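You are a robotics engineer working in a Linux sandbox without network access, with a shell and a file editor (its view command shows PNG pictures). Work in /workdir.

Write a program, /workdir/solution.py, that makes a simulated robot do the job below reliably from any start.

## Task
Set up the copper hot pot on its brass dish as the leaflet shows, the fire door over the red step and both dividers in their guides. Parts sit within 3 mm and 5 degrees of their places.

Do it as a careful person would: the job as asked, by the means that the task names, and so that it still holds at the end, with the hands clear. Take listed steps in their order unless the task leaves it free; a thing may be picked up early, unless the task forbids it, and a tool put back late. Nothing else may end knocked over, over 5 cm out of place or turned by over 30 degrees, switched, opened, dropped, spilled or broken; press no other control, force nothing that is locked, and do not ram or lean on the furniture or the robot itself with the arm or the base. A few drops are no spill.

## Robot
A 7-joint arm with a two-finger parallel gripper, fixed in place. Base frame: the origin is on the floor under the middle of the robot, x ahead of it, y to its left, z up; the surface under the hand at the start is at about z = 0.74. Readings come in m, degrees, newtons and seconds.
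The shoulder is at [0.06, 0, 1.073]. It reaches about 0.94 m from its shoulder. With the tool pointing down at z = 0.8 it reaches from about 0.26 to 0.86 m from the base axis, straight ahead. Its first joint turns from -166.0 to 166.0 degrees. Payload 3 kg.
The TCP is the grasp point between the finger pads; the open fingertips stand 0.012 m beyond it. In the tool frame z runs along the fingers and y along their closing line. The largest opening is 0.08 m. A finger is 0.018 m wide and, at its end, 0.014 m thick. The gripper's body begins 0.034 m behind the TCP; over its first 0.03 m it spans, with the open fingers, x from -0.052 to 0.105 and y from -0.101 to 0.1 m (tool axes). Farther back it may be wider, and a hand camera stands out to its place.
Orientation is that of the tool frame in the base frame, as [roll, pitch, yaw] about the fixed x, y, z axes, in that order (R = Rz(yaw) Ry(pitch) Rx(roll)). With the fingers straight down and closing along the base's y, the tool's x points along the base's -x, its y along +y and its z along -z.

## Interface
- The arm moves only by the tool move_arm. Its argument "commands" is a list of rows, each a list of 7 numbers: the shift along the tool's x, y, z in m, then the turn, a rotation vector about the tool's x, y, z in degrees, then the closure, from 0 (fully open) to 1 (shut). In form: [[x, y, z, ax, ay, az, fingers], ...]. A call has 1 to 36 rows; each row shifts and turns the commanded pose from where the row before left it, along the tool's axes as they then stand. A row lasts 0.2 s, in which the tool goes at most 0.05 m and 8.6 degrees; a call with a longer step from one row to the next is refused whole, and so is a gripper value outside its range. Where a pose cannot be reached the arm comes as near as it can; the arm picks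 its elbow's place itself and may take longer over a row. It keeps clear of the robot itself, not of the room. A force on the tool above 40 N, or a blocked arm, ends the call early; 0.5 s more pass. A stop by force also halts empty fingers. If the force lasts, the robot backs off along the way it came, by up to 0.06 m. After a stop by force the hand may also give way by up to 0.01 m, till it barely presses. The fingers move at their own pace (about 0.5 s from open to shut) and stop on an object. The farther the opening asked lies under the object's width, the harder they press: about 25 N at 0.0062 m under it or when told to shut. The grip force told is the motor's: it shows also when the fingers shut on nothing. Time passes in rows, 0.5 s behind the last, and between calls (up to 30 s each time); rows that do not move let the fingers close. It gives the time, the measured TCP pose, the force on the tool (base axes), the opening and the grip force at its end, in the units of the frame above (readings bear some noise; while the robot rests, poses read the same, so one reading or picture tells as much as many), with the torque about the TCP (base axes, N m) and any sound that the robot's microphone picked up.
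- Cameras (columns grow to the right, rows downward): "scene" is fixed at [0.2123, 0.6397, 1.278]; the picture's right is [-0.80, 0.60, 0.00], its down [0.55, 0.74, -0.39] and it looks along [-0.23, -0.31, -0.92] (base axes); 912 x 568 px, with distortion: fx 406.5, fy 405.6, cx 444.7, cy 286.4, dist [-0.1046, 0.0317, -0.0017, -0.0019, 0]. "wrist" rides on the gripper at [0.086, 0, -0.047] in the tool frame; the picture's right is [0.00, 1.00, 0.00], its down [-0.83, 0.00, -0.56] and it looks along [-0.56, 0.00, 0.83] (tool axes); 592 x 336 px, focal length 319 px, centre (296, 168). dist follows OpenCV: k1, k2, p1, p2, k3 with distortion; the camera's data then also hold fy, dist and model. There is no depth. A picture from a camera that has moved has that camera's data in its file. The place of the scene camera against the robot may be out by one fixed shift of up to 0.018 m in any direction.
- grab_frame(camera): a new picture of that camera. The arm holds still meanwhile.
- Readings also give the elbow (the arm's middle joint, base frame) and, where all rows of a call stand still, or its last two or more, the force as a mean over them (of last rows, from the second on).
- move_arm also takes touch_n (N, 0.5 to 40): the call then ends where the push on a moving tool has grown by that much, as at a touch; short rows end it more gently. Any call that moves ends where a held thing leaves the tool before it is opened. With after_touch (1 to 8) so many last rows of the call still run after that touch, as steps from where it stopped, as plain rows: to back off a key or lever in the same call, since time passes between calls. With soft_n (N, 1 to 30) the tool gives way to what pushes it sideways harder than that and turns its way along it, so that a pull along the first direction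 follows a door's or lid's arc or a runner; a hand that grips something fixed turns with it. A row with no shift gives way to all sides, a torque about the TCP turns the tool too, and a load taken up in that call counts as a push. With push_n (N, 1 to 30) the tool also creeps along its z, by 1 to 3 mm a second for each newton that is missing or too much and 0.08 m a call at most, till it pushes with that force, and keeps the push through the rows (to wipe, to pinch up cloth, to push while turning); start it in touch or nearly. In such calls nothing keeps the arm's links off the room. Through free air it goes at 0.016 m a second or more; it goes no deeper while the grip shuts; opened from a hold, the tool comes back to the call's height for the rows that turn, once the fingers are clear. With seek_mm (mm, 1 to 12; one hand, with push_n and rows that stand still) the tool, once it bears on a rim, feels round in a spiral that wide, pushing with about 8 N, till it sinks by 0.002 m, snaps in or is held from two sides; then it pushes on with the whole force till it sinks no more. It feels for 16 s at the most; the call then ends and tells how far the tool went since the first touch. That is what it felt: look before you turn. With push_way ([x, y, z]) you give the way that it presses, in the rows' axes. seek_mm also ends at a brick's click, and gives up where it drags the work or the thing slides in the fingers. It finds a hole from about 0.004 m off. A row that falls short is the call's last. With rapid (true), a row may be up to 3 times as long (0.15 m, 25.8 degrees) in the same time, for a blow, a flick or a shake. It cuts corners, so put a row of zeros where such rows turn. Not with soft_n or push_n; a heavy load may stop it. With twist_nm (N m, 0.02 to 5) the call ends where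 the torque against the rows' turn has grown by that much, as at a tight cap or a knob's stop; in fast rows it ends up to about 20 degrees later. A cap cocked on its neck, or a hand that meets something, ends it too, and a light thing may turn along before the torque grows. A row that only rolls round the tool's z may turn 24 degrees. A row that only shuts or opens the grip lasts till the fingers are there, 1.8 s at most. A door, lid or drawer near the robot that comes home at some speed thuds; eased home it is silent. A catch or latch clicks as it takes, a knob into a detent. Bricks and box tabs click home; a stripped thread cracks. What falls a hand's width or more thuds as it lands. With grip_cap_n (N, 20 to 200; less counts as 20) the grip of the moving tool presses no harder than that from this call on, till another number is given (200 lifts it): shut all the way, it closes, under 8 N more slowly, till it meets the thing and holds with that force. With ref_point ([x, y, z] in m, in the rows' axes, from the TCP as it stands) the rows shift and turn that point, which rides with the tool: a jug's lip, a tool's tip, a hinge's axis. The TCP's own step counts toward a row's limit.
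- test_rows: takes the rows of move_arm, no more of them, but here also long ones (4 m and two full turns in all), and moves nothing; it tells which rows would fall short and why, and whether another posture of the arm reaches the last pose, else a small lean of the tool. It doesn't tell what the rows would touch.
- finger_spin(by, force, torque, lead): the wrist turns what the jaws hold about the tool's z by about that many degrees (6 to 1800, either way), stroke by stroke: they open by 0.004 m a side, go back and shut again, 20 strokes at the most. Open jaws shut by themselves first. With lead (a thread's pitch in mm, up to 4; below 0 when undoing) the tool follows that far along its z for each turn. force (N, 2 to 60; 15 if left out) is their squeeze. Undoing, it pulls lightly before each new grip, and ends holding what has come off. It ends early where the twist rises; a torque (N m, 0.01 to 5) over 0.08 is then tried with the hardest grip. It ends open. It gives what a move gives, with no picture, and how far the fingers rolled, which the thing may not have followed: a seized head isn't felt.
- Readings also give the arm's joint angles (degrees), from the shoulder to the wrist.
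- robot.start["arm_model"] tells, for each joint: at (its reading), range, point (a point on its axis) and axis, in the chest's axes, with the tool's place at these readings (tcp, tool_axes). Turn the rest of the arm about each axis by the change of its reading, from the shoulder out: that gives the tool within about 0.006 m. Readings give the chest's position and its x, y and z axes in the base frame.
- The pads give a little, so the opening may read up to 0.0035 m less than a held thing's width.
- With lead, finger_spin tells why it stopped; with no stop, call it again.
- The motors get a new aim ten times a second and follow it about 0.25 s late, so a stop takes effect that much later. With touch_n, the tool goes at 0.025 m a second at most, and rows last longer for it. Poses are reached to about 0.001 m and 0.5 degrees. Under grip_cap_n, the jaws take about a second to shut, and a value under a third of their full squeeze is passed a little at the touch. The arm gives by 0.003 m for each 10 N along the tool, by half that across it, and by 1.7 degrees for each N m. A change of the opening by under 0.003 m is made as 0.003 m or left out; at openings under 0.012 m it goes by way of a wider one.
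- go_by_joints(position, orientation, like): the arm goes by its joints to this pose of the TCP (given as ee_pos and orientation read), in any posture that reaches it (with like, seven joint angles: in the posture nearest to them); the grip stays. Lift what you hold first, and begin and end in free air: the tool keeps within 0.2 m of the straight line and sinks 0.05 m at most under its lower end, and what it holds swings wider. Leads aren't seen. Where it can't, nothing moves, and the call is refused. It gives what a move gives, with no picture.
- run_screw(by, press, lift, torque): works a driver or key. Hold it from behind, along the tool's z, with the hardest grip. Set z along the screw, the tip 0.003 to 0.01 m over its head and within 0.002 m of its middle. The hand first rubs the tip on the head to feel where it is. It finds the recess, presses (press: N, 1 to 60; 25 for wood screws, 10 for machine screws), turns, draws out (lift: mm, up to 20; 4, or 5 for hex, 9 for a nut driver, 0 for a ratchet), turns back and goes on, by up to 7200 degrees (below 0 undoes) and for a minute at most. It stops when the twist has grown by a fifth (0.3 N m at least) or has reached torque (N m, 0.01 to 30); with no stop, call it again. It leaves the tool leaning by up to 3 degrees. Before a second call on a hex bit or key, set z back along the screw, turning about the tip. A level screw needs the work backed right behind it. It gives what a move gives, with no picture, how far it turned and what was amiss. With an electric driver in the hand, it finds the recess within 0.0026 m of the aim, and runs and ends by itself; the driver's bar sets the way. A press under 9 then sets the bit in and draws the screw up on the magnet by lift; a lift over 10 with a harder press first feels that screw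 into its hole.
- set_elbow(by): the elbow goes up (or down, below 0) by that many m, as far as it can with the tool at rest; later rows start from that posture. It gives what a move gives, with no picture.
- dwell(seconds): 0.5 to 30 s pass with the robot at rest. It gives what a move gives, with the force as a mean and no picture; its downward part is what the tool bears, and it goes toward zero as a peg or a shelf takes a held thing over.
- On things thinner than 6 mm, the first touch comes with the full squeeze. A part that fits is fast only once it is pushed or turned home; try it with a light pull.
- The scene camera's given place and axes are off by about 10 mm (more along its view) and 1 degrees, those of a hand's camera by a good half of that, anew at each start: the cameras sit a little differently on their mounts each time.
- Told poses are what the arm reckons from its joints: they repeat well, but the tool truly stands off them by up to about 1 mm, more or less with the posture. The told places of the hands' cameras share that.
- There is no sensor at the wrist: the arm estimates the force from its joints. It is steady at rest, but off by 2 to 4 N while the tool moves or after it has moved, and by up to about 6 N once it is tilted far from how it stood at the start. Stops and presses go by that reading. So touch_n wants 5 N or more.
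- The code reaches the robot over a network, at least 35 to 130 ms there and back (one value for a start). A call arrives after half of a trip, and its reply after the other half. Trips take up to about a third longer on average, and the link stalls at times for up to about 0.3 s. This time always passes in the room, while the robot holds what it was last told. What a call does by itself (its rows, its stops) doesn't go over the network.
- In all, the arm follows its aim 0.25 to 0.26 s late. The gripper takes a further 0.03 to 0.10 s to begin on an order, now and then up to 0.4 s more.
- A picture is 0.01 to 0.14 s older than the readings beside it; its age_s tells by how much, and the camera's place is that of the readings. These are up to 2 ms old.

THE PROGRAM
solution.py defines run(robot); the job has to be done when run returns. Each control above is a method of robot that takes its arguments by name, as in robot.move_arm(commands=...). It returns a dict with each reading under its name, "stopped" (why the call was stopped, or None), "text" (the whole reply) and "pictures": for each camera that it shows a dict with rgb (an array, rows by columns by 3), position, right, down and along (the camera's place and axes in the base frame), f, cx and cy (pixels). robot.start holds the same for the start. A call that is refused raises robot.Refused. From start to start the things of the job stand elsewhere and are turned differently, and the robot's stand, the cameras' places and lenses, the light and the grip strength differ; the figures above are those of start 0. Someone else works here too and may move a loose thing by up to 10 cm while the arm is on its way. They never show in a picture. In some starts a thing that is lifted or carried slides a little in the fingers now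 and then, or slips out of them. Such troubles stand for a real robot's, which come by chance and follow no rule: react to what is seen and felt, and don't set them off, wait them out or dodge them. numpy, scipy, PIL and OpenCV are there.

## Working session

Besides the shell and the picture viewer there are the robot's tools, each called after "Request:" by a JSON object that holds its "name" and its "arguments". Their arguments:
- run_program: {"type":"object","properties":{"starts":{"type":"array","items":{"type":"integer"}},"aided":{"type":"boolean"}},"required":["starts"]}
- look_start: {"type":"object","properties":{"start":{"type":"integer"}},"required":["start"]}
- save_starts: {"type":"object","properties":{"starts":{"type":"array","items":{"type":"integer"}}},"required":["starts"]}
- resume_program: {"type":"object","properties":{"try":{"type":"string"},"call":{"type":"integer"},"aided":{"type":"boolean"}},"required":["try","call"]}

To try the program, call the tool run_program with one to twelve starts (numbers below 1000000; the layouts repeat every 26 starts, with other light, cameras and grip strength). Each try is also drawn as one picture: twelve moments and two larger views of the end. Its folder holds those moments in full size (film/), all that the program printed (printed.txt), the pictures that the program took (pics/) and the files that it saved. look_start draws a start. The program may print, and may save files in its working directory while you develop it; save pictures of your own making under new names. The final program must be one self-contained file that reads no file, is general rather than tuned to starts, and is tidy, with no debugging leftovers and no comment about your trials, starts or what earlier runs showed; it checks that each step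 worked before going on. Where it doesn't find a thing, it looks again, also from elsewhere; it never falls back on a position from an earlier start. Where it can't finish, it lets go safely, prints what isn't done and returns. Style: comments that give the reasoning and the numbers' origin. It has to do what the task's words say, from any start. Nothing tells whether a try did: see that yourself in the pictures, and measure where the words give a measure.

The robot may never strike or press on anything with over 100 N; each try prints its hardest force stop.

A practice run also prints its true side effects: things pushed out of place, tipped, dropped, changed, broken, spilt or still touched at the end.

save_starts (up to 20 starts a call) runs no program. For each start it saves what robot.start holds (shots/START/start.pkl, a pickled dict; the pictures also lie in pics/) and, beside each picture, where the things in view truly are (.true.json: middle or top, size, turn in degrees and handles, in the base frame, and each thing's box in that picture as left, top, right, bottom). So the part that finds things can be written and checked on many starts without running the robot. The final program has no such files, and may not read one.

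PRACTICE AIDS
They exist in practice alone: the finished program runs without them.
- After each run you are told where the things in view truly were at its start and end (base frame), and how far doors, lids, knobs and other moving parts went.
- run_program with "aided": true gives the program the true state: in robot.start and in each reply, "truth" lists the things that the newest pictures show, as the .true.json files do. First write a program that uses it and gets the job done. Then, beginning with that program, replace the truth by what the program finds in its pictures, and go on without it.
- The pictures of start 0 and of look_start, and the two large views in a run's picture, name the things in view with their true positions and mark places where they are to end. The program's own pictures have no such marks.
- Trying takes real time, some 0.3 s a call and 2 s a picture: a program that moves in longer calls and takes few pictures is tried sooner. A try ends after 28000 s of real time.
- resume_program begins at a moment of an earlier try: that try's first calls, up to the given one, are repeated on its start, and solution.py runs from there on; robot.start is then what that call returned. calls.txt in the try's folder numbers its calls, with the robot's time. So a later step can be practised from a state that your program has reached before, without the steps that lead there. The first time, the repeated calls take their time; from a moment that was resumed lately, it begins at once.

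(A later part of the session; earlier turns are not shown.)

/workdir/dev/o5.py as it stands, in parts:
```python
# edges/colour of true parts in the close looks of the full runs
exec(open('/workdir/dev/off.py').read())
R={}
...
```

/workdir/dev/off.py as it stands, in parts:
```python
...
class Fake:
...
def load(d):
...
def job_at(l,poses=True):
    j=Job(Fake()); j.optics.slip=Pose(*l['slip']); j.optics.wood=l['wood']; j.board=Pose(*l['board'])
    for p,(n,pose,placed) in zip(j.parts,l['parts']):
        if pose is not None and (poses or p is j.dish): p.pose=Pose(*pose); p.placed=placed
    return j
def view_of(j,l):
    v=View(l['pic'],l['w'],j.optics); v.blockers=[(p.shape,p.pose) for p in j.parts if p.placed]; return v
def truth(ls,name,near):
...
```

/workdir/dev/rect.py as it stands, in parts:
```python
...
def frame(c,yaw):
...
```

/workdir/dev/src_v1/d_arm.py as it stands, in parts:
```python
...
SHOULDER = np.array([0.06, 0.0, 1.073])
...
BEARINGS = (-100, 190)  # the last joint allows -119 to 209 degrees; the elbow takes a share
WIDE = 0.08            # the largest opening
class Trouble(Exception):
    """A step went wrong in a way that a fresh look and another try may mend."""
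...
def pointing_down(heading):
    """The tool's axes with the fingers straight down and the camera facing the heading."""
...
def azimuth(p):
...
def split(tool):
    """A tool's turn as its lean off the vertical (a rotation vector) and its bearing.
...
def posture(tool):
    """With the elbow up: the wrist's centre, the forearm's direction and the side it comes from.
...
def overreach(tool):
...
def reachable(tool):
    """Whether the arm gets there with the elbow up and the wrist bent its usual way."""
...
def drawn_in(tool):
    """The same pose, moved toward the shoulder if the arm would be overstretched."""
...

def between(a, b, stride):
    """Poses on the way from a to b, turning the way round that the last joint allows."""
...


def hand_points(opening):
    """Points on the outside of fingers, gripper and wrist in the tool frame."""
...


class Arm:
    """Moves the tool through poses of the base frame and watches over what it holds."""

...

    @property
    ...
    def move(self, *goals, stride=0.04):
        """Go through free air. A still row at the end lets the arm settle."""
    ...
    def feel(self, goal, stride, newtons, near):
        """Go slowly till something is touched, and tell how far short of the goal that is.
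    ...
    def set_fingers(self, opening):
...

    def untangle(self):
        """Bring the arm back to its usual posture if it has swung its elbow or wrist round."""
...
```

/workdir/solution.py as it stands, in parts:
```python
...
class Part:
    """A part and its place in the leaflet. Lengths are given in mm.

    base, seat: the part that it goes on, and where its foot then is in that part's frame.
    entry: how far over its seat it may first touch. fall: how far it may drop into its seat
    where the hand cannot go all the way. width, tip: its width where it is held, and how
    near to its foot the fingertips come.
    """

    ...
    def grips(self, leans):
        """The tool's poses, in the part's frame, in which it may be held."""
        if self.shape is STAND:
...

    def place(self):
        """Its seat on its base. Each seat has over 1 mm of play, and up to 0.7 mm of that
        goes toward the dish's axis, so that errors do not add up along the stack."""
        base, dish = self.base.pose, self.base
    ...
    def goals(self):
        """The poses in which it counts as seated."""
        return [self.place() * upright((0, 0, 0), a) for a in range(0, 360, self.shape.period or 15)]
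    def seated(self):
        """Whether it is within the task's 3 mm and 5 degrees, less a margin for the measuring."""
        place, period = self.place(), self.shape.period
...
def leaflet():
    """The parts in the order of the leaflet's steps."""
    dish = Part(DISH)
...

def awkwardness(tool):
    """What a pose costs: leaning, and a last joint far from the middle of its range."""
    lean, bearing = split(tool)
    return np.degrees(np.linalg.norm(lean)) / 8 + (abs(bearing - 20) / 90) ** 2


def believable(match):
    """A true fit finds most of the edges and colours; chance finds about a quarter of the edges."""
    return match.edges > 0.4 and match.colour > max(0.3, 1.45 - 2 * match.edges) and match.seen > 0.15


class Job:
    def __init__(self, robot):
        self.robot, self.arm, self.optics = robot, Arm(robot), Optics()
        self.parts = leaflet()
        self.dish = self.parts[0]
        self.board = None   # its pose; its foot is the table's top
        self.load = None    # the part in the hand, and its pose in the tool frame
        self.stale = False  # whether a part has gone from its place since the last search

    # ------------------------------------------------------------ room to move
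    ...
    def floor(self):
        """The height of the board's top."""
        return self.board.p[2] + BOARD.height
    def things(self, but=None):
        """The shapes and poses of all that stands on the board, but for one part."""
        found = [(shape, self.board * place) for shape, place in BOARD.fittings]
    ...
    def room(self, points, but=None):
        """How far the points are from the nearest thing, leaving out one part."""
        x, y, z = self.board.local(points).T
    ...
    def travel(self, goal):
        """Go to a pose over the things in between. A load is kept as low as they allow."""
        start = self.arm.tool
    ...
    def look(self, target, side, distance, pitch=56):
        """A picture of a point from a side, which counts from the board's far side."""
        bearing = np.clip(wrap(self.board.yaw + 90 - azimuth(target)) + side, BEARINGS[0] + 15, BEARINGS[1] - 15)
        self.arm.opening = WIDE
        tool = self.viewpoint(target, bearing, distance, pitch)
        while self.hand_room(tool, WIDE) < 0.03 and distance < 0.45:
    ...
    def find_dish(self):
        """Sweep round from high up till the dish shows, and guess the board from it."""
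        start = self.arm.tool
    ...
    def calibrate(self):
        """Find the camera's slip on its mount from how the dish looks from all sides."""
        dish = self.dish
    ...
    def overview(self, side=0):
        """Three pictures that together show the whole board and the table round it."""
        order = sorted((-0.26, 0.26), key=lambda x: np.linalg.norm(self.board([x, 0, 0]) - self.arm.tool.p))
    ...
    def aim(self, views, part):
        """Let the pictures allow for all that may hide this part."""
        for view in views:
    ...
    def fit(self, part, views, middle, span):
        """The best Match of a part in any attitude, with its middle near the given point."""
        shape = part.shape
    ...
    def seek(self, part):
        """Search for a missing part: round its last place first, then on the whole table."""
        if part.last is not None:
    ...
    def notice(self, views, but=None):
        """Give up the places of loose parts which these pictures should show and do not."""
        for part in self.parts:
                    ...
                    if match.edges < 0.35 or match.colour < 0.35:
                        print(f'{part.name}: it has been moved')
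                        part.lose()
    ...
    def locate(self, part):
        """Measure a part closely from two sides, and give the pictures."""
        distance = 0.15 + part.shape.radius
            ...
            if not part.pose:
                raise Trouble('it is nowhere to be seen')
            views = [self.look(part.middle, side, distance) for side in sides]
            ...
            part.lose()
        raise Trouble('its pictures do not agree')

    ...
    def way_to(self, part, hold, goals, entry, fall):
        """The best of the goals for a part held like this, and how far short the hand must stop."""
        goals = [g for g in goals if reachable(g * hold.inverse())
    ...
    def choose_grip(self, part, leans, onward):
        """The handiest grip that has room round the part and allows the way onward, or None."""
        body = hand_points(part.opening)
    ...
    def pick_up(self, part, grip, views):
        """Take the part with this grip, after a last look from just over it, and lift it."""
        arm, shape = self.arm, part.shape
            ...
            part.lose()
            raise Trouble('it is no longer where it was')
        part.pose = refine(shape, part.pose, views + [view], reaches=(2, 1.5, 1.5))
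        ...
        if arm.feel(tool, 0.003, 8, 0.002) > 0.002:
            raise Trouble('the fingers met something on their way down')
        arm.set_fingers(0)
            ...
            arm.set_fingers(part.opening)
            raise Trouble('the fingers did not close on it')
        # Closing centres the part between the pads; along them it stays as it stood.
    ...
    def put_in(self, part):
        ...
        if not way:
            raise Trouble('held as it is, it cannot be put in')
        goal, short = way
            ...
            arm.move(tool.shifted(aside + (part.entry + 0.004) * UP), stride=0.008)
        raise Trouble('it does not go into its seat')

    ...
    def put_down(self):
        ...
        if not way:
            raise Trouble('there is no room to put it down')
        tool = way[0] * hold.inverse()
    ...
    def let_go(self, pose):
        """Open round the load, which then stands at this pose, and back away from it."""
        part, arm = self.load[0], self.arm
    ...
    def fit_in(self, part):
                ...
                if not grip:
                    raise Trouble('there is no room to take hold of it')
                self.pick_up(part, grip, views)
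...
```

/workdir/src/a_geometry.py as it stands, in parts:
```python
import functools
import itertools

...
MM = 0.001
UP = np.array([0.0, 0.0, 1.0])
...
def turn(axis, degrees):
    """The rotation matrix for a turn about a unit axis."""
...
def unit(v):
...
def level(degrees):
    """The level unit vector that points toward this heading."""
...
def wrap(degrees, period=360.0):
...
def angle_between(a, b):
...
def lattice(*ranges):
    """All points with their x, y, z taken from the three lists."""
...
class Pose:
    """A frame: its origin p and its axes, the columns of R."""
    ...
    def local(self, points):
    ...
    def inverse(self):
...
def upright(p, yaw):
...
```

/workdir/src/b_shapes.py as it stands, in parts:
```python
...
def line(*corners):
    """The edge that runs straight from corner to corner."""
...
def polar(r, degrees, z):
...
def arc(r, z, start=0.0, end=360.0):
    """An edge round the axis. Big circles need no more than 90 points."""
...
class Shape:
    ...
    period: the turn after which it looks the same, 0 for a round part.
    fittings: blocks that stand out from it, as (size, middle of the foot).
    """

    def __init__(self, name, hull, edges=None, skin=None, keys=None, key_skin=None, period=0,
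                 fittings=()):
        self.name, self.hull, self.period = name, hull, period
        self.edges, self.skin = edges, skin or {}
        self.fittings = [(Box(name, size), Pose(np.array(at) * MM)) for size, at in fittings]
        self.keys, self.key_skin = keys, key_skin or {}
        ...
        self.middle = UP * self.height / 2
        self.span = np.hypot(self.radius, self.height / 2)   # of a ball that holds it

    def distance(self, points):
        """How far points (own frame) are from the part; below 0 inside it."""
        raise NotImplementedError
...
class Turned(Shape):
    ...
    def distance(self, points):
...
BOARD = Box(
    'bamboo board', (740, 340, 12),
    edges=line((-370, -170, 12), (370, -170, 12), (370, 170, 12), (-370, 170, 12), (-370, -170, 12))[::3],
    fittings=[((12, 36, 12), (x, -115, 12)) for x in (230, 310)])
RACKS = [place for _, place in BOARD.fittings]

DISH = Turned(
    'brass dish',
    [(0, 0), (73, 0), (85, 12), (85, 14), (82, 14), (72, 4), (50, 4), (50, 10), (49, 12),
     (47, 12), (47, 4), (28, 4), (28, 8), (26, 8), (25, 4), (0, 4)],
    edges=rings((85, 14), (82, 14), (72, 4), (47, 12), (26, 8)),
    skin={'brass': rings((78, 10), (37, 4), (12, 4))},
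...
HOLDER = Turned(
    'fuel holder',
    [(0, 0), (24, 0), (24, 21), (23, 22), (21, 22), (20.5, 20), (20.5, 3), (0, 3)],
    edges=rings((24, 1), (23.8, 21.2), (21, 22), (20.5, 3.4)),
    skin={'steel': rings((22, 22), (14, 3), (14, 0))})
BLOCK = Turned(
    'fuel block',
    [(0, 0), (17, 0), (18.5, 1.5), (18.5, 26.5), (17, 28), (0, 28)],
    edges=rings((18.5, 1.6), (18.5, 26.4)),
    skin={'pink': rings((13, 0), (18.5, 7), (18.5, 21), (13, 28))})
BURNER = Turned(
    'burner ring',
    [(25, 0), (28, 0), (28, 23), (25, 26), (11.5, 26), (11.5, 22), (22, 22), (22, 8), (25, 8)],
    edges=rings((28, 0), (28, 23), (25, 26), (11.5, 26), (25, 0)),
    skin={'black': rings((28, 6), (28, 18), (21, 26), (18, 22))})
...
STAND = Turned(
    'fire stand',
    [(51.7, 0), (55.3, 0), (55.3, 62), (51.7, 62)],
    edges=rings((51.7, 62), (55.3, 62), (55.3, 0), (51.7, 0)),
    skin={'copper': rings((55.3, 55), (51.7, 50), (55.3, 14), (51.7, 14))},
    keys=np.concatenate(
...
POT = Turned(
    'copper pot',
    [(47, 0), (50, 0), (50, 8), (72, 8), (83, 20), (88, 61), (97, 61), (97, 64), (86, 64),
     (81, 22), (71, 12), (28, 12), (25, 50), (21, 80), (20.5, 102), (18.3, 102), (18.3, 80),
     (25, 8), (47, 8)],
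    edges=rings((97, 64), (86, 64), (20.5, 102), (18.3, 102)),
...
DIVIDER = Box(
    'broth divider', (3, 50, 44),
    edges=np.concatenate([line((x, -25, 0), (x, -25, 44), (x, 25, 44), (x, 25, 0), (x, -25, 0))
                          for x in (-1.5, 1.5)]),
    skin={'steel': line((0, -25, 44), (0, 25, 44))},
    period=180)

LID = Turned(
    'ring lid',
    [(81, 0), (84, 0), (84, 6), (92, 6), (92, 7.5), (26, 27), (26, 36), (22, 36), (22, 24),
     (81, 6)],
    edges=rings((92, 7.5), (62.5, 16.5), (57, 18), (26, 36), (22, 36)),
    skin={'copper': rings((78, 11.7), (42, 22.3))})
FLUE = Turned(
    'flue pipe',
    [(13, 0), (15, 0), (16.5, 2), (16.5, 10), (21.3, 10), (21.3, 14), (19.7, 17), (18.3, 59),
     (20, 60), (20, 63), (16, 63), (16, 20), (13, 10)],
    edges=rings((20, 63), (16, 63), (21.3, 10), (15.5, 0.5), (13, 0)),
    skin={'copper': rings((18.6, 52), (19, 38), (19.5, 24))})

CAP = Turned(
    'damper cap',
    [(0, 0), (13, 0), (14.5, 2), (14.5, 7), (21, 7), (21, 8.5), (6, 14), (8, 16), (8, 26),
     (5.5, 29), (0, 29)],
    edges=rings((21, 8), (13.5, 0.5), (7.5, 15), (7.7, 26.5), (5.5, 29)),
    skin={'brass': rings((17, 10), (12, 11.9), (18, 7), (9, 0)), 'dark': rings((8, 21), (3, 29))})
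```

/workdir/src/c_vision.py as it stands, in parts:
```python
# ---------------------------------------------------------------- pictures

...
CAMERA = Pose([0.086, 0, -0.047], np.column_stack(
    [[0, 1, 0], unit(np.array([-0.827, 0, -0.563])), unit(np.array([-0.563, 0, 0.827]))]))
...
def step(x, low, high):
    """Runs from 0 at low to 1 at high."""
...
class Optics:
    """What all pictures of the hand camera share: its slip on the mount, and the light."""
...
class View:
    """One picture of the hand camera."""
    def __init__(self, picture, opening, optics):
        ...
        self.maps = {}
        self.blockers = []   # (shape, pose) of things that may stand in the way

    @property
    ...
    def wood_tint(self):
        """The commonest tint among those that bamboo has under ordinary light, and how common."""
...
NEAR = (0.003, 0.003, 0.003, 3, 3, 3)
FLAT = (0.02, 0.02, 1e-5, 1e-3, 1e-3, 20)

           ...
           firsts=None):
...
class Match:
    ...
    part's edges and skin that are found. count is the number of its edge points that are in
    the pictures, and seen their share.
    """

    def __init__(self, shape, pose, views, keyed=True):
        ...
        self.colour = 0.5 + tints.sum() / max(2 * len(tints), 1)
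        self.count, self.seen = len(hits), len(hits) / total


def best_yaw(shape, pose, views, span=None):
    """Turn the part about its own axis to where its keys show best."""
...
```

```bash
cd /workdir && cat > src/0_doc.py <<'E'
"""Set up the copper hot pot on its brass dish, in the order of the leaflet.

Each part is known by its shape. The hand camera, calibrated on the dish, finds it by laying
that shape's edges over pictures from two sides. The hand then takes it with a grip that has
room at both ends of the way, lowers it by touch into its seat and lets go. Two more pictures
tell whether it sits right; if it does not, or has been moved or dropped, it is found and taken
again. Lengths are in m and angles in degrees, unless a comment says otherwise.
"""

E
python3 - <<'E'
def sub(f,a,b):
    s=open(f).read(); assert s.count(a)==1,(f,a,s.count(a)); open(f,'w').write(s.replace(a,b))
f='src/b_shapes.py'
sub(f,'''    fittings: blocks that stand out from it, as (size, middle of the foot).
    """

    def __init__(self, name, hull, edges=None, skin=None, keys=None, key_skin=None, period=0,
                 fittings=()):
        self.name, self.hull, self.period = name, hull, period
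''','''    fittings: blocks that stand out from it, as (size, middle of the foot).
    feigned: the share of its edges that other things of its colour can feign.
    """

    def __init__(self, name, hull, edges=None, skin=None, keys=None, key_skin=None, period=0,
                 fittings=(), feigned=0.36):
        self.name, self.hull, self.period, self.feigned = name, hull, period, feigned
''')
sub(f,'''    skin={'steel': line((0, -25, 44), (0, 25, 44))},
    period=180)''','''    skin={'steel': line((0, -25, 44), (0, 25, 44))},
    period=180, feigned=0.46)''')
sub(f,'''(19, 38), (19.5, 24))})''','''(19, 38), (19.5, 24))},
    feigned=0.42)''')
sub(f,'''        self.span = np.hypot(self.radius, self.height / 2)   # of a ball that holds it
''','''        self.span = np.hypot(self.radius, self.height / 2)   # of a ball that holds it
        # It falls back on its foot from any tilt at which its middle is still over that foot.
        self.rights = np.degrees(np.arctan2(hull[hull[:, 2] < MM, 0].max(), self.height / 2))
''')
f='src/c_vision.py'
sub(f,'''    the pictures, and seen their share.
''','''    the pictures, and seen their share. The fewer edges a match has, the better its colours
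    must agree for it to be believable.
''')
sub(f,'''        self.count, self.seen = len(hits), len(hits) / total
''','''        self.count, self.seen = len(hits), len(hits) / total
        self.believable = (self.edges > shape.feigned and self.colour > max(0.3, 1.4 - 2 * self.edges)
                           and self.seen > 0.15)
''')
E
cat > src/e_job.py <<'E'
# ---------------------------------------------------------------- the leaflet

class Part:
    """A part and its place in the leaflet. Lengths are given in mm.

    base, seat: the part that it goes on, and where its foot then is in that part's frame.
    entry: how far over its seat it may first touch. fall: how far it may drop into its seat
    where the hand cannot go all the way. width, tip: its width where it is held, and how
    near to its foot the fingertips come.
    """

    def __init__(self, shape, base=None, seat=(0, 0, 0), entry=0, fall=0, width=0, tip=0):
        self.shape, self.name, self.base = shape, shape.name, base
        self.seat = Pose(np.array(seat) * MM)
        self.entry, self.fall, self.width, self.tip = entry * MM, fall * MM, width * MM, tip * MM
        self.pose = None      # where it is, as far as is known
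        self.last = None      # where its middle was when it went missing
        self.misses = []      # places that a close look found empty
        self.placed = False

    @property
    def middle(self):
        return self.pose(self.shape.middle)

    @property
    def opening(self):
        """The opening to go round it with: 5 mm a side for thin walls, else 9 mm."""
        return min(self.width + (0.018 if self.width > 0.01 else 0.011), WIDE)

    def lose(self):
        self.last, self.pose, self.placed = self.middle, None, False

    def grips(self, leans):
        """The tool's poses, in the part's frame, in which it may be held."""
        if self.shape is STAND:
            # Too wide for the jaws: pinch its wall, 30 degrees or more away from the notches.
            holds = [(polar(0.0535, a, 0), a + side) for a in range(0, 360, 15)
                     if abs(wrap(a, 180)) >= 30 for side in (-90, 90)]
        elif self.shape is DIVIDER:
            holds = [((0, y, 0), a) for a in (90, 270) for y in (0, -0.008, 0.008, -0.015, 0.015)]
        else:
            holds = [((0, 0, 0), a) for a in range(0, 360, 15)]
        # The tool may lean about its closing line. The fingertips stand 12 mm beyond the
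        # TCP and their corners 9 mm beside it.
        return [Pose(at + UP * (self.tip + np.abs(level(lean)) @ [0.012, 0.009, 0]),
                     pointing_down(heading) @ turn([0, 1, 0], lean))
                for at, heading in holds for lean in leans]

    def place(self):
        """Its seat on its base. Each seat has over 1 mm of play, and up to 0.7 mm of that
        goes toward the dish's axis, so that errors do not add up along the stack."""
        base, dish = self.base.pose, self.base
        while dish.base:
            dish = dish.base
        back = (dish.pose.p - base.p) * [1, 1, 0]
        back = back * min(1, 0.7 * MM / (np.linalg.norm(back) + 1e-9))
        yaw = dish.pose.yaw + wrap(base.yaw - dish.pose.yaw, 180) * bool(self.base.shape.period)
        return upright(base.p + back, yaw) * self.seat

    def goals(self):
        """The poses in which it counts as seated."""
        return [self.place() * upright((0, 0, 0), a) for a in range(0, 360, self.shape.period or 15)]

    def seated(self):
        """Whether it is within the task's 3 mm and 5 degrees, less a margin for the measuring."""
        if not self.base:
            return True
        place, period = self.place(), self.shape.period
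        off = np.linalg.norm(place.local(self.middle) - self.shape.middle)
        turned = abs(wrap(self.pose.yaw - place.yaw, period)) if period else 0
        return off < 0.0028 and self.pose.tilt < 4.5 and turned < 4


def leaflet():
    """The parts in the order of the leaflet's steps."""
    dish = Part(DISH)
    holder = Part(HOLDER, dish, (0, 0, 4), entry=4, width=48, tip=8)
    block = Part(BLOCK, holder, (0, 0, 3.5), entry=19, fall=8, width=37, tip=18.5)
    burner = Part(BURNER, holder, (0, 0, 14), entry=17, width=56, tip=10)
    stand = Part(STAND, dish, (0, 0, 4), entry=13, width=4, tip=43)
    pot = Part(POT, stand, (0, 0, 54), entry=8, width=42, tip=81)
    near, far = (Part(DIVIDER, pot, (0, y, 12), entry=38, fall=22, width=3, tip=36) for y in (-54, 54))
    lid = Part(LID, pot, (0, 0, 58), entry=44, width=52, tip=28)
    flue = Part(FLUE, pot, (0, 0, 92), entry=10, width=38, tip=37)
    cap = Part(CAP, flue, (0, 0, 56.5), entry=7, width=16, tip=15)
    return [dish, holder, block, burner, stand, pot, near, far, lid, flue, cap]


# ---------------------------------------------------------------- the table

class Table:
    """The board, what is known to stand on it, and the room that this leaves."""

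    WALL = -0.52   # in the board's frame; the true wall is some 0.05 m farther left

    def __init__(self):
        self.parts = leaflet()
        self.dish = self.parts[0]
        self.board = None   # its pose; its foot is the table's top

    @property
    def top(self):
        """The height of the board's top."""
        return self.board.p[2] + BOARD.height

    def things(self, but=None):
        """The shapes and poses of all that stands on the board, but for one part."""
        found = [(shape, self.board * place) for shape, place in BOARD.fittings]
        for part in self.parts:
            if part.pose and part is not but:
                found.append((part.shape, part.pose))
                found += [(shape, part.pose * place) for shape, place in part.shape.fittings]
        return found

    def room(self, points, but=None):
        """How far the points are from the nearest thing, leaving out one part."""
        x, y, z = self.board.local(points).T
        # The table's top, the wall, and the leaflet, which stands 0.03 m behind the board's
        # left half and leans back.
        gaps = [z.min(), x.min() - self.WALL, np.maximum(0.2 + 0.3 * z - y, x - 0.1).min()]
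        for shape, pose in [(BOARD, self.board)] + self.things(but):
            rough = np.linalg.norm(points - pose(shape.middle), axis=1) - shape.span
            near = rough < 0.03
            gaps.append(shape.distance(pose.local(points[near])).min() if near.any() else rough.min())
        return min(gaps)

    def hand_room(self, tool, opening, but=None):
        return self.room(arm_points(tool, opening), but)

    def off_wall(self, tool, points):
        """The same pose, moved away from the wall till these points are 0.02 m clear of it."""
        lack = self.WALL + 0.02 - self.board.local(points)[:, 0].min()
        return tool.shifted(max(lack, 0) * self.board.R[:, 0])

    def lowest(self, points, unknown):
        """How far the points must be over their present height to pass all things by 15 mm.

        Things up to the height unknown are passed over wherever they may be.
        """
        bottom = points[:, 2].min()
        least, rise = self.top + unknown + 0.011 - bottom, self.top + 0.3 - bottom
        while rise > least:
            spare = self.room(points + rise * UP) - 0.015
            if spare < 0.003:
                return rise
            rise -= spare
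        return least

    def places(self, part, near=None):
        """Where a loose part may stand: all over the table, or within 0.14 m of a point,
        and then on top of other parts too. The others are halfway between table and board."""
        places = self.board(lattice(np.arange(-0.5, 0.5, 0.006), np.arange(-0.24, 0.24, 0.006), [0.009]))
        if near is not None:
            places = places[np.linalg.norm((places - near)[:, :2], axis=1) < 0.14]
        for other in self.parts:
            if other.pose and other is not part and other.shape is not DIVIDER:
                over = np.linalg.norm((places - other.middle)[:, :2], axis=1) < other.shape.radius
                if near is None or part.shape.radius > 0.05:
                    places = places[~over]
                else:
                    columns = places[over, None] + UP * np.arange(0, 0.24, 0.002)[:, None]
                    solid = other.shape.distance(other.pose.local(columns)) < 0.001
                    places[over, 2] = np.maximum(places[over, 2], (columns[..., 2] * solid).max(axis=1))
        return places

    def free_spots(self, part, near):
        """Poses in which a part may be stood on the board, the nearest to a point first."""
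        if part.shape is DIVIDER:
            racks = [self.board * rack for rack in RACKS]
            return [rack for rack in racks if self.room(rack([[0, 0, 0.03]]), part) > 0.01]
        margin = part.shape.radius + 0.012
        places = self.board(lattice(np.arange(margin - 0.37, 0.37 - margin, 0.02),
                                    np.arange(margin - 0.17, 0.17 - margin, 0.02), [BOARD.height]))
        places = sorted(places, key=lambda p: np.linalg.norm(p - near))
        column = np.concatenate([arc(r * margin / MM, z)[::2, 0] for r in (0.3, 0.65, 1) for z in (8, 25)])
        free = (Pose(p) for p in places if self.room(column + p, part) > 0.007)
        return list(itertools.islice(free, 0, 100, 10))

    # ------------------------------------------------------------ planning grips

    def way_to(self, part, hold, goals, entry, fall):
        """The best of the goals for a part held like this, and how far short the hand must stop."""
        grip = hold.inverse()
        goals = [g for g in goals if reachable(g * grip) and reachable(g.shifted((entry + 0.02) * UP) * grip)]
        goals.sort(key=lambda g: awkwardness(g * grip))
        for short in np.arange(0, fall + MM / 2, MM):
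            for goal in goals:
                tool = goal.shifted(short * UP) * grip
                if all(self.hand_room(tool, w, part) > 0.5 * MM for w in (part.width, part.opening)):
                    return goal, short
        return None

    def way_in(self, part, hold):
        """The way into the part's seat."""
        return self.way_to(part, hold, part.goals(), part.entry, part.fall)

    def way_down(self, part, hold, near):
        """The way to stand the part upright on a free spot near a point."""
        spots, lean = self.free_spots(part, near), hold.inverse().axis
        axis = unit(np.cross(lean, -UP))
        turns = [upright((0, 0, 0), a) for a in range(0, 360, 180 if part.shape is DIVIDER else 30)]
        # Where the hand cannot lean so far, a squat part may be let go on the edge of its
        # foot, at up to two thirds of the tilt from which it rights itself.
        for tilt in np.arange(0, part.shape.rights * 2 / 3, 8):
            R = turn(axis, min(tilt, angle_between(lean, -UP)))
            tipped = Pose(-UP * (part.shape.hull @ R[2]).min(), R)
            for spot in spots:
                way = self.way_to(part, hold, [spot * about * tipped for about in turns], 0.012, 0)
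                if way:
                    return way
        return None

    def choose_grip(self, part, leans, onward):
        """The handiest grip that has room round the part and allows the way onward, or None."""
        body = hand_points(part.opening)
        body = body[body[:, 2] < -0.03]
        grips = [g for g in part.grips(leans) if angle_between((part.pose * g).axis, -UP) < 60
                 and abs((part.pose * g).R[2, 1]) < 0.4 and reachable(part.pose * g)
                 and part.shape.distance(g(body)).min() > 0.002]
        grips.sort(key=lambda g: awkwardness(part.pose * g) + angle_between(g.axis, -UP) / 6
                   + (abs(g.p[1]) / 0.008 if part.shape is DIVIDER else 0))
        rooms = {}
        for wanted in (0.009, 0.005, 0.002, 0.0):
            for i, grip in enumerate(grips):
                if i not in rooms:
                    tool = part.pose * grip
                    rooms[i] = min(self.hand_room(tool.shifted(-back * tool.axis), part.opening, part)
                                   for back in (0, 0.02, 0.045))
                if rooms[i] > wanted:
                    if onward(grip.inverse()):
                        return grip
                    rooms[i] = -1
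        return None

    # ------------------------------------------------------------ finding parts in pictures

    def aim(self, views, part):
        """Let the pictures allow for all that may hide this part."""
        for view in views:
            view.blockers = self.things(but=part) + view.load

    def fit(self, part, views, middle, span):
        """The best Match of a part in any attitude, with its middle near the given point."""
        shape = part.shape
        self.aim(views, part)
        if shape is DIVIDER:
            starts = leanings(shape, middle, [0], self.board.yaw)
        elif shape.radius > 0.05:
            starts = leanings(shape, middle, [0, 6, 12])
        else:
            # The cap rolls on its brim and its knob, with its axis at 126 degrees.
            starts = leanings(shape, middle, [0, 14, 28, 90, 180] + [126] * (shape is CAP))
        match = search(shape, views, starts, cloud(span, 0.003, 0.009), 0.003)
        if part.pose:
            expected = search(shape, views, [part.pose], cloud(5 * MM, MM, MM), MM, NEAR)
            match = max(match, expected, key=lambda m: m.score)
        if shape.keys is not None:
            match = Match(shape, refine(shape, best_yaw(shape, match.pose, views), views), views)
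        # The block's ends look alike. One that lies has toppled off the board, top outward.
        if shape is BLOCK and match.pose.axis @ (UP + 0.5 * unit(middle - self.board.p)) < 0:
            match.pose *= Pose(shape.height * UP, turn([1, 0, 0], 180))
        return match

    def spot(self, part, views, near=None):
        """Where in these pictures a missing part is, or None."""
        shape, places = part.shape, self.places(part, near)
        self.aim(views, part)
        if shape.radius > 0.05:
            for view in views:
                view.blockers = []
            values = sum(view.scores(shape, Pose(), places, 0.006) for view in views)
        else:
            values = spots(shape, views, places + shape.middle)
        likely = [part.place().p] if near is not None and part.base and part.base.placed else []
        if shape is DIVIDER:
            likely += [rack.p for rack in self.free_spots(part, None)]
        best, found = 0, None
        for place in likely + peaks(places, values, 0.03, 8):
            match = self.fit(part, views, place + shape.middle, 0.015)
            middle = match.pose(shape.middle)
            # What a close look has not borne out must look clearer before it is tried again.
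            doubt = 0.08 * sum(np.linalg.norm(middle - miss) < 0.025 for miss in part.misses)
            worth = (match.edges - doubt - shape.feigned) * match.seen ** 0.5
            if match.believable and worth > best and self.possible(part, match.pose):
                best, found = worth, match.pose
            if best > 0.2:
                break
        return found

    def possible(self, part, pose):
        """Whether a part could rest so: neither afloat, nor sunk in, nor in another's place."""
        twins = [p for p in self.parts if p.shape is part.shape and p is not part and p.pose]
        return (abs(self.room(pose(part.shape.hull), part)) < 0.008
                and all(np.linalg.norm(p.middle - pose(part.shape.middle)) > 0.015 for p in twins))

    def notice(self, views, but=None):
        """Give up the places of loose parts which these pictures should show and do not."""
        for part in self.parts:
            if part.pose and part is not but and (not part.placed or part is self.dish):
                self.aim(views, part)
                sight = Match(part.shape, part.pose, views)
                if sight.count < 60 or sight.seen < 0.3:
                    continue
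                pose = refine(part.shape, part.pose, views, NEAR, reaches=(6, 4, 2, 1.5))
                match = max(sight, Match(part.shape, pose, views), key=lambda m: m.score)
                shifted = np.linalg.norm(match.pose(part.shape.middle) - part.middle)
                if match.edges < 0.3 or match.colour < 0.35 or (part.placed and shifted > 0.003):
                    print(f'{part.name}: it has been moved')
                    for gone in [p for p in self.parts if p.placed] if part.placed else [part]:
                        gone.lose()
                elif match.believable and not part.placed:
                    part.pose = match.pose


# ---------------------------------------------------------------- the job

class Job:
    def __init__(self, robot):
        self.robot, self.arm, self.optics, self.table = robot, Arm(robot), Optics(), Table()
        self.load = None      # the part in the hand
        self.hold = None      # its pose in the tool frame
        self.grasped = None   # the same as a picture showed it when the fingers had shut

    def travel(self, goal):
        """Go to a pose over the things in between. A load is kept as low as they allow."""
        arm, table = self.arm, self.table
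        # Parts up to 29 mm high are passed over wherever someone may have put them.
        unknown = max([0.029] + [p.shape.height for p in table.parts if not p.pose and p is not self.load])

        def outline(tool):
            points = arm_points(tool, arm.held or WIDE)
            return np.concatenate([points, (tool * self.hold)(self.load.shape.hull)]) if self.load else points

        way = [arm.tool] + [table.off_wall(tool, outline(tool)) for tool in between(arm.tool, goal, 0.025)]
        own = np.array([tool.p[2] for tool in way])
        need = own + [table.lowest(outline(tool), unknown) for tool in way]
        need = np.maximum(need, np.maximum(np.r_[need[1:], 0], np.r_[0, need[:-1]]))
        keep = [0, -1] if self.load else slice(None)
        need[keep] = np.maximum(need, own)[keep]
        # No dipping between two high stretches.
        heights = np.minimum(np.maximum.accumulate(need), np.maximum.accumulate(need[::-1])[::-1])
        way = [drawn_in(Pose([*tool.p[:2], z], tool.R)) for tool, z in zip(way, heights)]
        arm.move(*way, goal, stride=0.03 if self.load else 0.045)

    # ------------------------------------------------------------ looking

    def picture(self):
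        view = View(self.robot.grab_frame(camera='wrist')['pictures']['wrist'], self.arm.width, self.optics)
        view.load = [(self.load.shape, view.tool * self.hold)] if self.load else []
        return view

    def look(self, target, side, distance, pitch=56):
        """A picture of a point from a side, which counts from the board's far side.

        Where the hand has no room there, it goes round and back as little as it needs.
        """
        bearing = wrap(self.table.board.yaw + 90 - azimuth(target)) + side
        changes = itertools.product(np.arange(0, 0.2, 0.02), np.arange(-105, 106, 15))
        for back, aside in sorted(changes, key=lambda c: c[0] / 0.02 + abs(c[1]) / 10):
            tool = viewpoint(target, np.clip(bearing + aside, BEARINGS[0] + 15, BEARINGS[1] - 15),
                             distance + back, pitch)
            if reachable(tool) and self.table.hand_room(tool, WIDE) > 0.025:
                self.arm.opening = WIDE
                self.travel(tool)
                return self.picture()
        raise Trouble('there is no room to look at it')

    def find_dish(self):
        """Sweep round from high up till the dish shows, and guess the board from it."""
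        arm, table = self.arm, self.table
        first = azimuth(np.array(self.robot.start['ee_pos']))
        # The table lies between the hand's first heading and the robot's front.
        for heading in first + np.array([0, -30, -60, 20, -90]) * np.sign(first):
            arm.move(Pose([*arm.tool.p[:2], 1.08], arm.tool.R),
                     Pose([*(SHOULDER + 0.46 * level(heading))[:2], 1.08], pointing_down(heading)))
            view = self.picture()
            self.optics.wood = view.wood_tint()[1]
            # The table is at about 0.74 m, the board 12 mm thick.
            places = cloud(0.42, 0.006) + [*(SHOULDER + 0.62 * level(heading))[:2], 0.752]
            for place in peaks(places, view.scores(DISH, Pose(), places, 0.006), 0.05, 3):
                match = search(DISH, [view], [Pose(place)], cloud(0.009, 0.003, 0.018), 0.003, LEVEL)
                if match.believable and match.edges > 0.45 and match.seen > 0.7:
                    table.dish.pose = upright(match.pose.p, best_yaw(DISH, match.pose, [view]).yaw)
                    table.board = table.dish.pose * DISH_ON_BOARD.inverse()
                    return
        raise Trouble('it is nowhere to be seen')

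    def calibrate(self):
        """Find the camera's slip on its mount from how the dish looks from all sides."""
        dish = self.table.dish
        views = [self.look(dish.middle, side, distance, pitch) for side, distance, pitch
                 in ((-75, 0.25, 56), (0, 0.28, 42), (10, 0.2, 56), (90, 0.24, 72), (170, 0.25, 56))]
        self.optics.wood = max(view.wood_tint() for view in views)[1]
        firsts = [search(DISH, [view], [dish.pose], cloud(0.03, 0.003, 0.018), 0.003, LEVEL).pose
                  for view in views]
        firsts = [best_yaw(DISH, pose, [view]) for pose, view in zip(firsts, views)]
        pose = refine(DISH, upright(firsts[0].p, firsts[0].yaw), views, (0.03, 0.03, 0.03, 1e-3, 1e-3, 20),
                      reaches=(2, 4, 3, 2, 1.5, 1.5, 1.5), firsts=firsts)
        if min(Match(DISH, pose, [view]).edges for view in views) < 0.45:
            self.optics.slip = Pose()
            raise Trouble('its pictures do not agree')
        dish.pose, dish.placed = pose, True
        self.table.board = pose * DISH_ON_BOARD.inverse()

    def overview(self, side):
        """Three pictures that together show the whole board and the table round it."""
        targets = self.table.board(lattice([-0.26, 0, 0.26], [-0.065], [0.03]))
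        distances = np.linalg.norm(targets - self.arm.tool.p, axis=1)
        return [self.look(target, side, 0.38, 62) for target in targets[::1 if distances[0] < distances[2] else -1]]

    def survey(self, views):
        """Check the places of the loose parts and find the missing ones, the big ones first."""
        self.table.notice(views)
        for part in sorted(self.table.parts, key=lambda p: -p.shape.radius):
            part.pose = part.pose or self.table.spot(part, views)

    def get_bearings(self):
        """Find the dish, the camera's slip, the board's outline and all the parts."""
        table = self.table
        self.find_dish()
        self.calibrate()
        views = self.overview(0)
        starts = [table.board * upright((0, 0, 0), a) for a in (0, -2, 2, -5, 5)]
        table.board = search(BOARD, views, starts, cloud(0.11, 0.004), 0.004, FLAT).pose
        self.survey(views)
        return True

    def seek(self, part):
        """Search for a missing part: round its last place first, then on the whole table."""
        if part.last is not None:
            views = [self.look(part.last, side, 0.33, 62) for side in (25, -25)]
            self.table.notice(views)
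            part.pose = self.table.spot(part, views, part.last)
        for side in (0, 50, -50):
            if not part.pose:
                self.survey(self.overview(side))

    def locate(self, part):
        """Measure a part closely from two sides, and give the pictures."""
        for sides in ((55, -55), (100, -10), (140, 30)):
            if not part.pose:
                self.seek(part)
            if not part.pose:
                raise Trouble('it is nowhere to be seen')
            views = [self.look(part.middle, side, 0.15 + part.shape.radius) for side in sides]
            match = self.table.fit(part, views, part.middle, 0.018)
            # Each picture must show it there, or it was moved between them.
            if match.believable and min(Match(part.shape, match.pose, [v]).edges for v in views) > 0.3:
                part.pose = match.pose
                return views
            part.misses.append(part.middle)
            part.lose()
        raise Trouble('its pictures do not agree')

    def check_others(self, part, views):
        """Stop the step if these pictures show that another part has been moved."""
        known = [p for p in self.table.parts if p.pose]
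        self.table.notice(views, but=part)
        if not all(p.pose for p in known):
            raise Trouble('things round it have changed')

    # ------------------------------------------------------------ handling

    def pick_up(self, part, grip, views):
        """Take the part with this grip, after a last look from just over it, and lift it."""
        arm, shape = self.arm, part.shape
        tool = part.pose * grip
        arm.opening = part.opening
        self.travel(drawn_in(tool.shifted(-0.045 * tool.axis)))
        view = self.picture()
        self.check_others(part, [view])
        self.table.aim(views + [view], part)
        again = Match(shape, refine(shape, part.pose, [view], (0.003, 0.003, 0.001, 1, 1, 1)), [view])
        if again.edges < 0.33 or again.colour < 0.35 or np.linalg.norm(again.pose.p - part.pose.p) > 0.003:
            part.lose()
            raise Trouble('it is no longer where it was')
        part.pose = refine(shape, part.pose, views + [view], reaches=(2, 1.5, 1.5))
        tool = part.pose * grip
        arm.move(tool.shifted(-0.03 * tool.axis), stride=0.01)
        if arm.feel(tool, 0.003, 8, 0.002) > 0.002:
            raise Trouble('the fingers met something on their way down')
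        arm.set_fingers(0)
        if abs(arm.width - part.width) > min(0.004, part.width / 2):
            arm.set_fingers(part.opening)
            raise Trouble('the fingers did not close on it')
        # Closing centres the part between the pads; along them it stays as it stood.
        hold = grip.inverse()
        self.hold = hold.shifted((arm.tool.local(part.pose.p) - hold.p) * [1, 0, 1])
        arm.held, self.load, part.pose = arm.width, part, None
        self.grasped = self.seen_hold(self.picture())
        arm.move(drawn_in(arm.tool.shifted(0.03 * UP)), stride=0.008)

    def seen_hold(self, view):
        """The load's pose in the tool frame as the picture shows it, or None if that is unclear.

        A divider shows only its edge to the camera, which tells too little.
        """
        tool, view.blockers = view.tool, []
        starts = [(tool * self.hold).turned(turn(tool.R[:, 1], a), tool.p) for a in (0, -4, 4, -8, 8)]
        shifts = lattice(np.arange(-4, 5), [0], np.arange(-4, 8)) * 1.5 * MM @ tool.R.T
        match = search(self.load.shape, [view], starts, shifts, 1.5 * MM, (0.004, 0.0003, 0.004, 1, 4, 0.1), tool.R)
        clear = match.believable and match.edges > 0.5 and match.count > 25 and self.load.shape is not DIVIDER
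        return tool.inverse() * match.pose if clear else None

    def load_slid(self, view):
        """Whether the load has slid or swung between the pads; if so, its hold is put right.

        Two such measures of the same hold agree within 2.5 mm and 5 degrees.
        """
        before, now = self.grasped, self.seen_hold(view)
        if not (before and now) or (np.linalg.norm(now.p - before.p) < 0.0025
                                    and angle_between(now.axis, before.axis) < 5):
            return False
        print(f'{self.load.name}: it has slid in the fingers')
        self.hold, self.grasped = now * before.inverse() * self.hold, now
        return True

    def put_in(self):
        """Lower the load into its seat and let go."""
        arm, part = self.arm, self.load
        for _ in range(3):
            way = self.table.way_in(part, self.hold)
            if not way:
                raise Trouble('held as it is, it cannot be put in')
            goal, short = way
            tool = goal * self.hold.inverse()
            self.travel(tool.shifted((part.entry + 0.02) * UP))
            view = self.picture()
            if not self.load_slid(view):
                break
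        self.check_others(part, [view])
        # Where it meets a rim on its way, try again 1.5 mm to each side.
        for aside in [np.zeros(3)] + [1.5 * MM * level(a) for a in (0, 180, 90, 270)]:
            over = tool.shifted(aside + (part.entry + 0.004) * UP)
            arm.move(over, stride=0.008)
            arm.feel(tool.shifted(aside + (short or -0.003) * UP), MM, 6, 0.003 if short else 0.005)
            if arm.tool.p[2] - tool.p[2] < short + 0.003:
                self.let_go(goal)
                return
            arm.move(over, stride=0.008)
        raise Trouble('it does not go into its seat')

    def put_down(self):
        """Stand the load upright on the board and let go."""
        way = self.table.way_down(self.load, self.hold, self.arm.tool.p)
        if not way:
            raise Trouble('there is no room to put it down')
        tool = way[0] * self.hold.inverse()
        self.travel(tool.shifted(0.03 * UP))
        self.arm.move(tool.shifted(0.018 * UP), stride=0.008)
        self.arm.feel(tool.shifted(-0.002 * UP), MM, 6, 0.004)
        self.let_go(way[0])

    def let_go(self, pose):
        """Open round the load, which then stands at this pose, and back away from it."""
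        self.arm.set_fingers(self.load.opening)
        self.load.pose, self.load = pose, None
        self.arm.back_off()

    # ------------------------------------------------------------ the steps

    def fit_in(self, part):
        """Tell whether the part sits in its place. If it does not, take it there."""
        table = self.table
        for other in table.parts:
            if not other.pose and other.last is not None and other is not part:
                self.seek(other)
                other.last = None
        views = self.locate(part)
        if part.seated():
            part.placed = True
            return True
        self.check_others(part, views)
        grip = table.choose_grip(part, range(-48, 49, 8), lambda hold: table.way_in(part, hold))
        if grip:
            self.pick_up(part, grip, views)
            self.put_in()
            return False
        # No one grip serves at both ends, so it is first stood upright where there is room.
        grip = table.choose_grip(part, range(-96, 97, 8), lambda hold: table.way_down(part, hold, part.middle))
        if not grip:
            raise Trouble('there is no room to take hold of it')
        self.pick_up(part, grip, views)
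        self.put_down()
        return False

    def recover(self):
        """After trouble: get the hand empty and up out of the way."""
        arm = self.arm
        for _ in range(2):
            if arm.held:
                with contextlib.suppress(Trouble):
                    self.put_down()
        if arm.held:
            # With no better place for it, lower it where it is till it rests on something.
            with contextlib.suppress(Trouble):
                arm.feel(Pose([*arm.tool.p[:2], self.table.top], arm.tool.R), 0.003, 6, 0.002)
                self.let_go(arm.tool * self.hold)
        if self.load:
            self.load.last = np.array([*(arm.tool * self.hold)(self.load.shape.middle)[:2], self.table.top])
            self.load = None
        with contextlib.suppress(Trouble):
            arm.back_off()
            arm.untangle()

    def attempt(self, name, step, *arguments):
        """Take a step and tell whether it is done; where it goes wrong, say why and recover."""
        try:
            return step(*arguments)
        except (Trouble, self.robot.Refused) as trouble:
            print(f'{name}: {trouble}')
            self.recover()
            return False

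    def work(self):
        """Work through the leaflet, always at the first part that is not in its place."""
        if not any(self.attempt(DISH.name, self.get_bearings) for _ in range(3)):
            return
        tries = collections.Counter()
        for part in iter(lambda: next((p for p in self.table.parts if not p.placed), None), None):
            tries[part] += 1
            if tries[part] > 10:
                return
            self.attempt(part.name, self.fit_in, part)


def run(robot):
    job = Job(robot)
    job.work()
    job.recover()
    left = [part.name for part in job.table.parts if not part.placed]
    print('Not done. Not in place: ' + ', '.join(left) if left else 'The hot pot is set up.')
E
python3 - <<'E'
def sub(f,a,b):
    s=open(f).read(); assert s.count(a)==1,(f,a,s.count(a)); open(f,'w').write(s.replace(a,b))
sub('src/a_geometry.py','import functools\n','import collections\nimport contextlib\nimport functools\n')
sub('src/b_shapes.py',"RACKS = [place for _, place in BOARD.fittings]\n","RACKS = [place for _, place in BOARD.fittings]\nDISH_ON_BOARD = Pose([0, 0.045, BOARD.height])   # a first guess, till the board itself is found\n")
f='src/c_vision.py'
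sub(f,"FLAT = (0.02,","LEVEL = (0.02, 0.02, 0.02, 1, 1, 1)\nFLAT = (0.02,")
sub(f,"        self.blockers = []   # (shape, pose) of things that may stand in the way\n","        self.load = []       # (shape, pose) of what the hand holds\n        self.blockers = []   # the same of all that may stand in the way\n")
f='src/d_arm.py'
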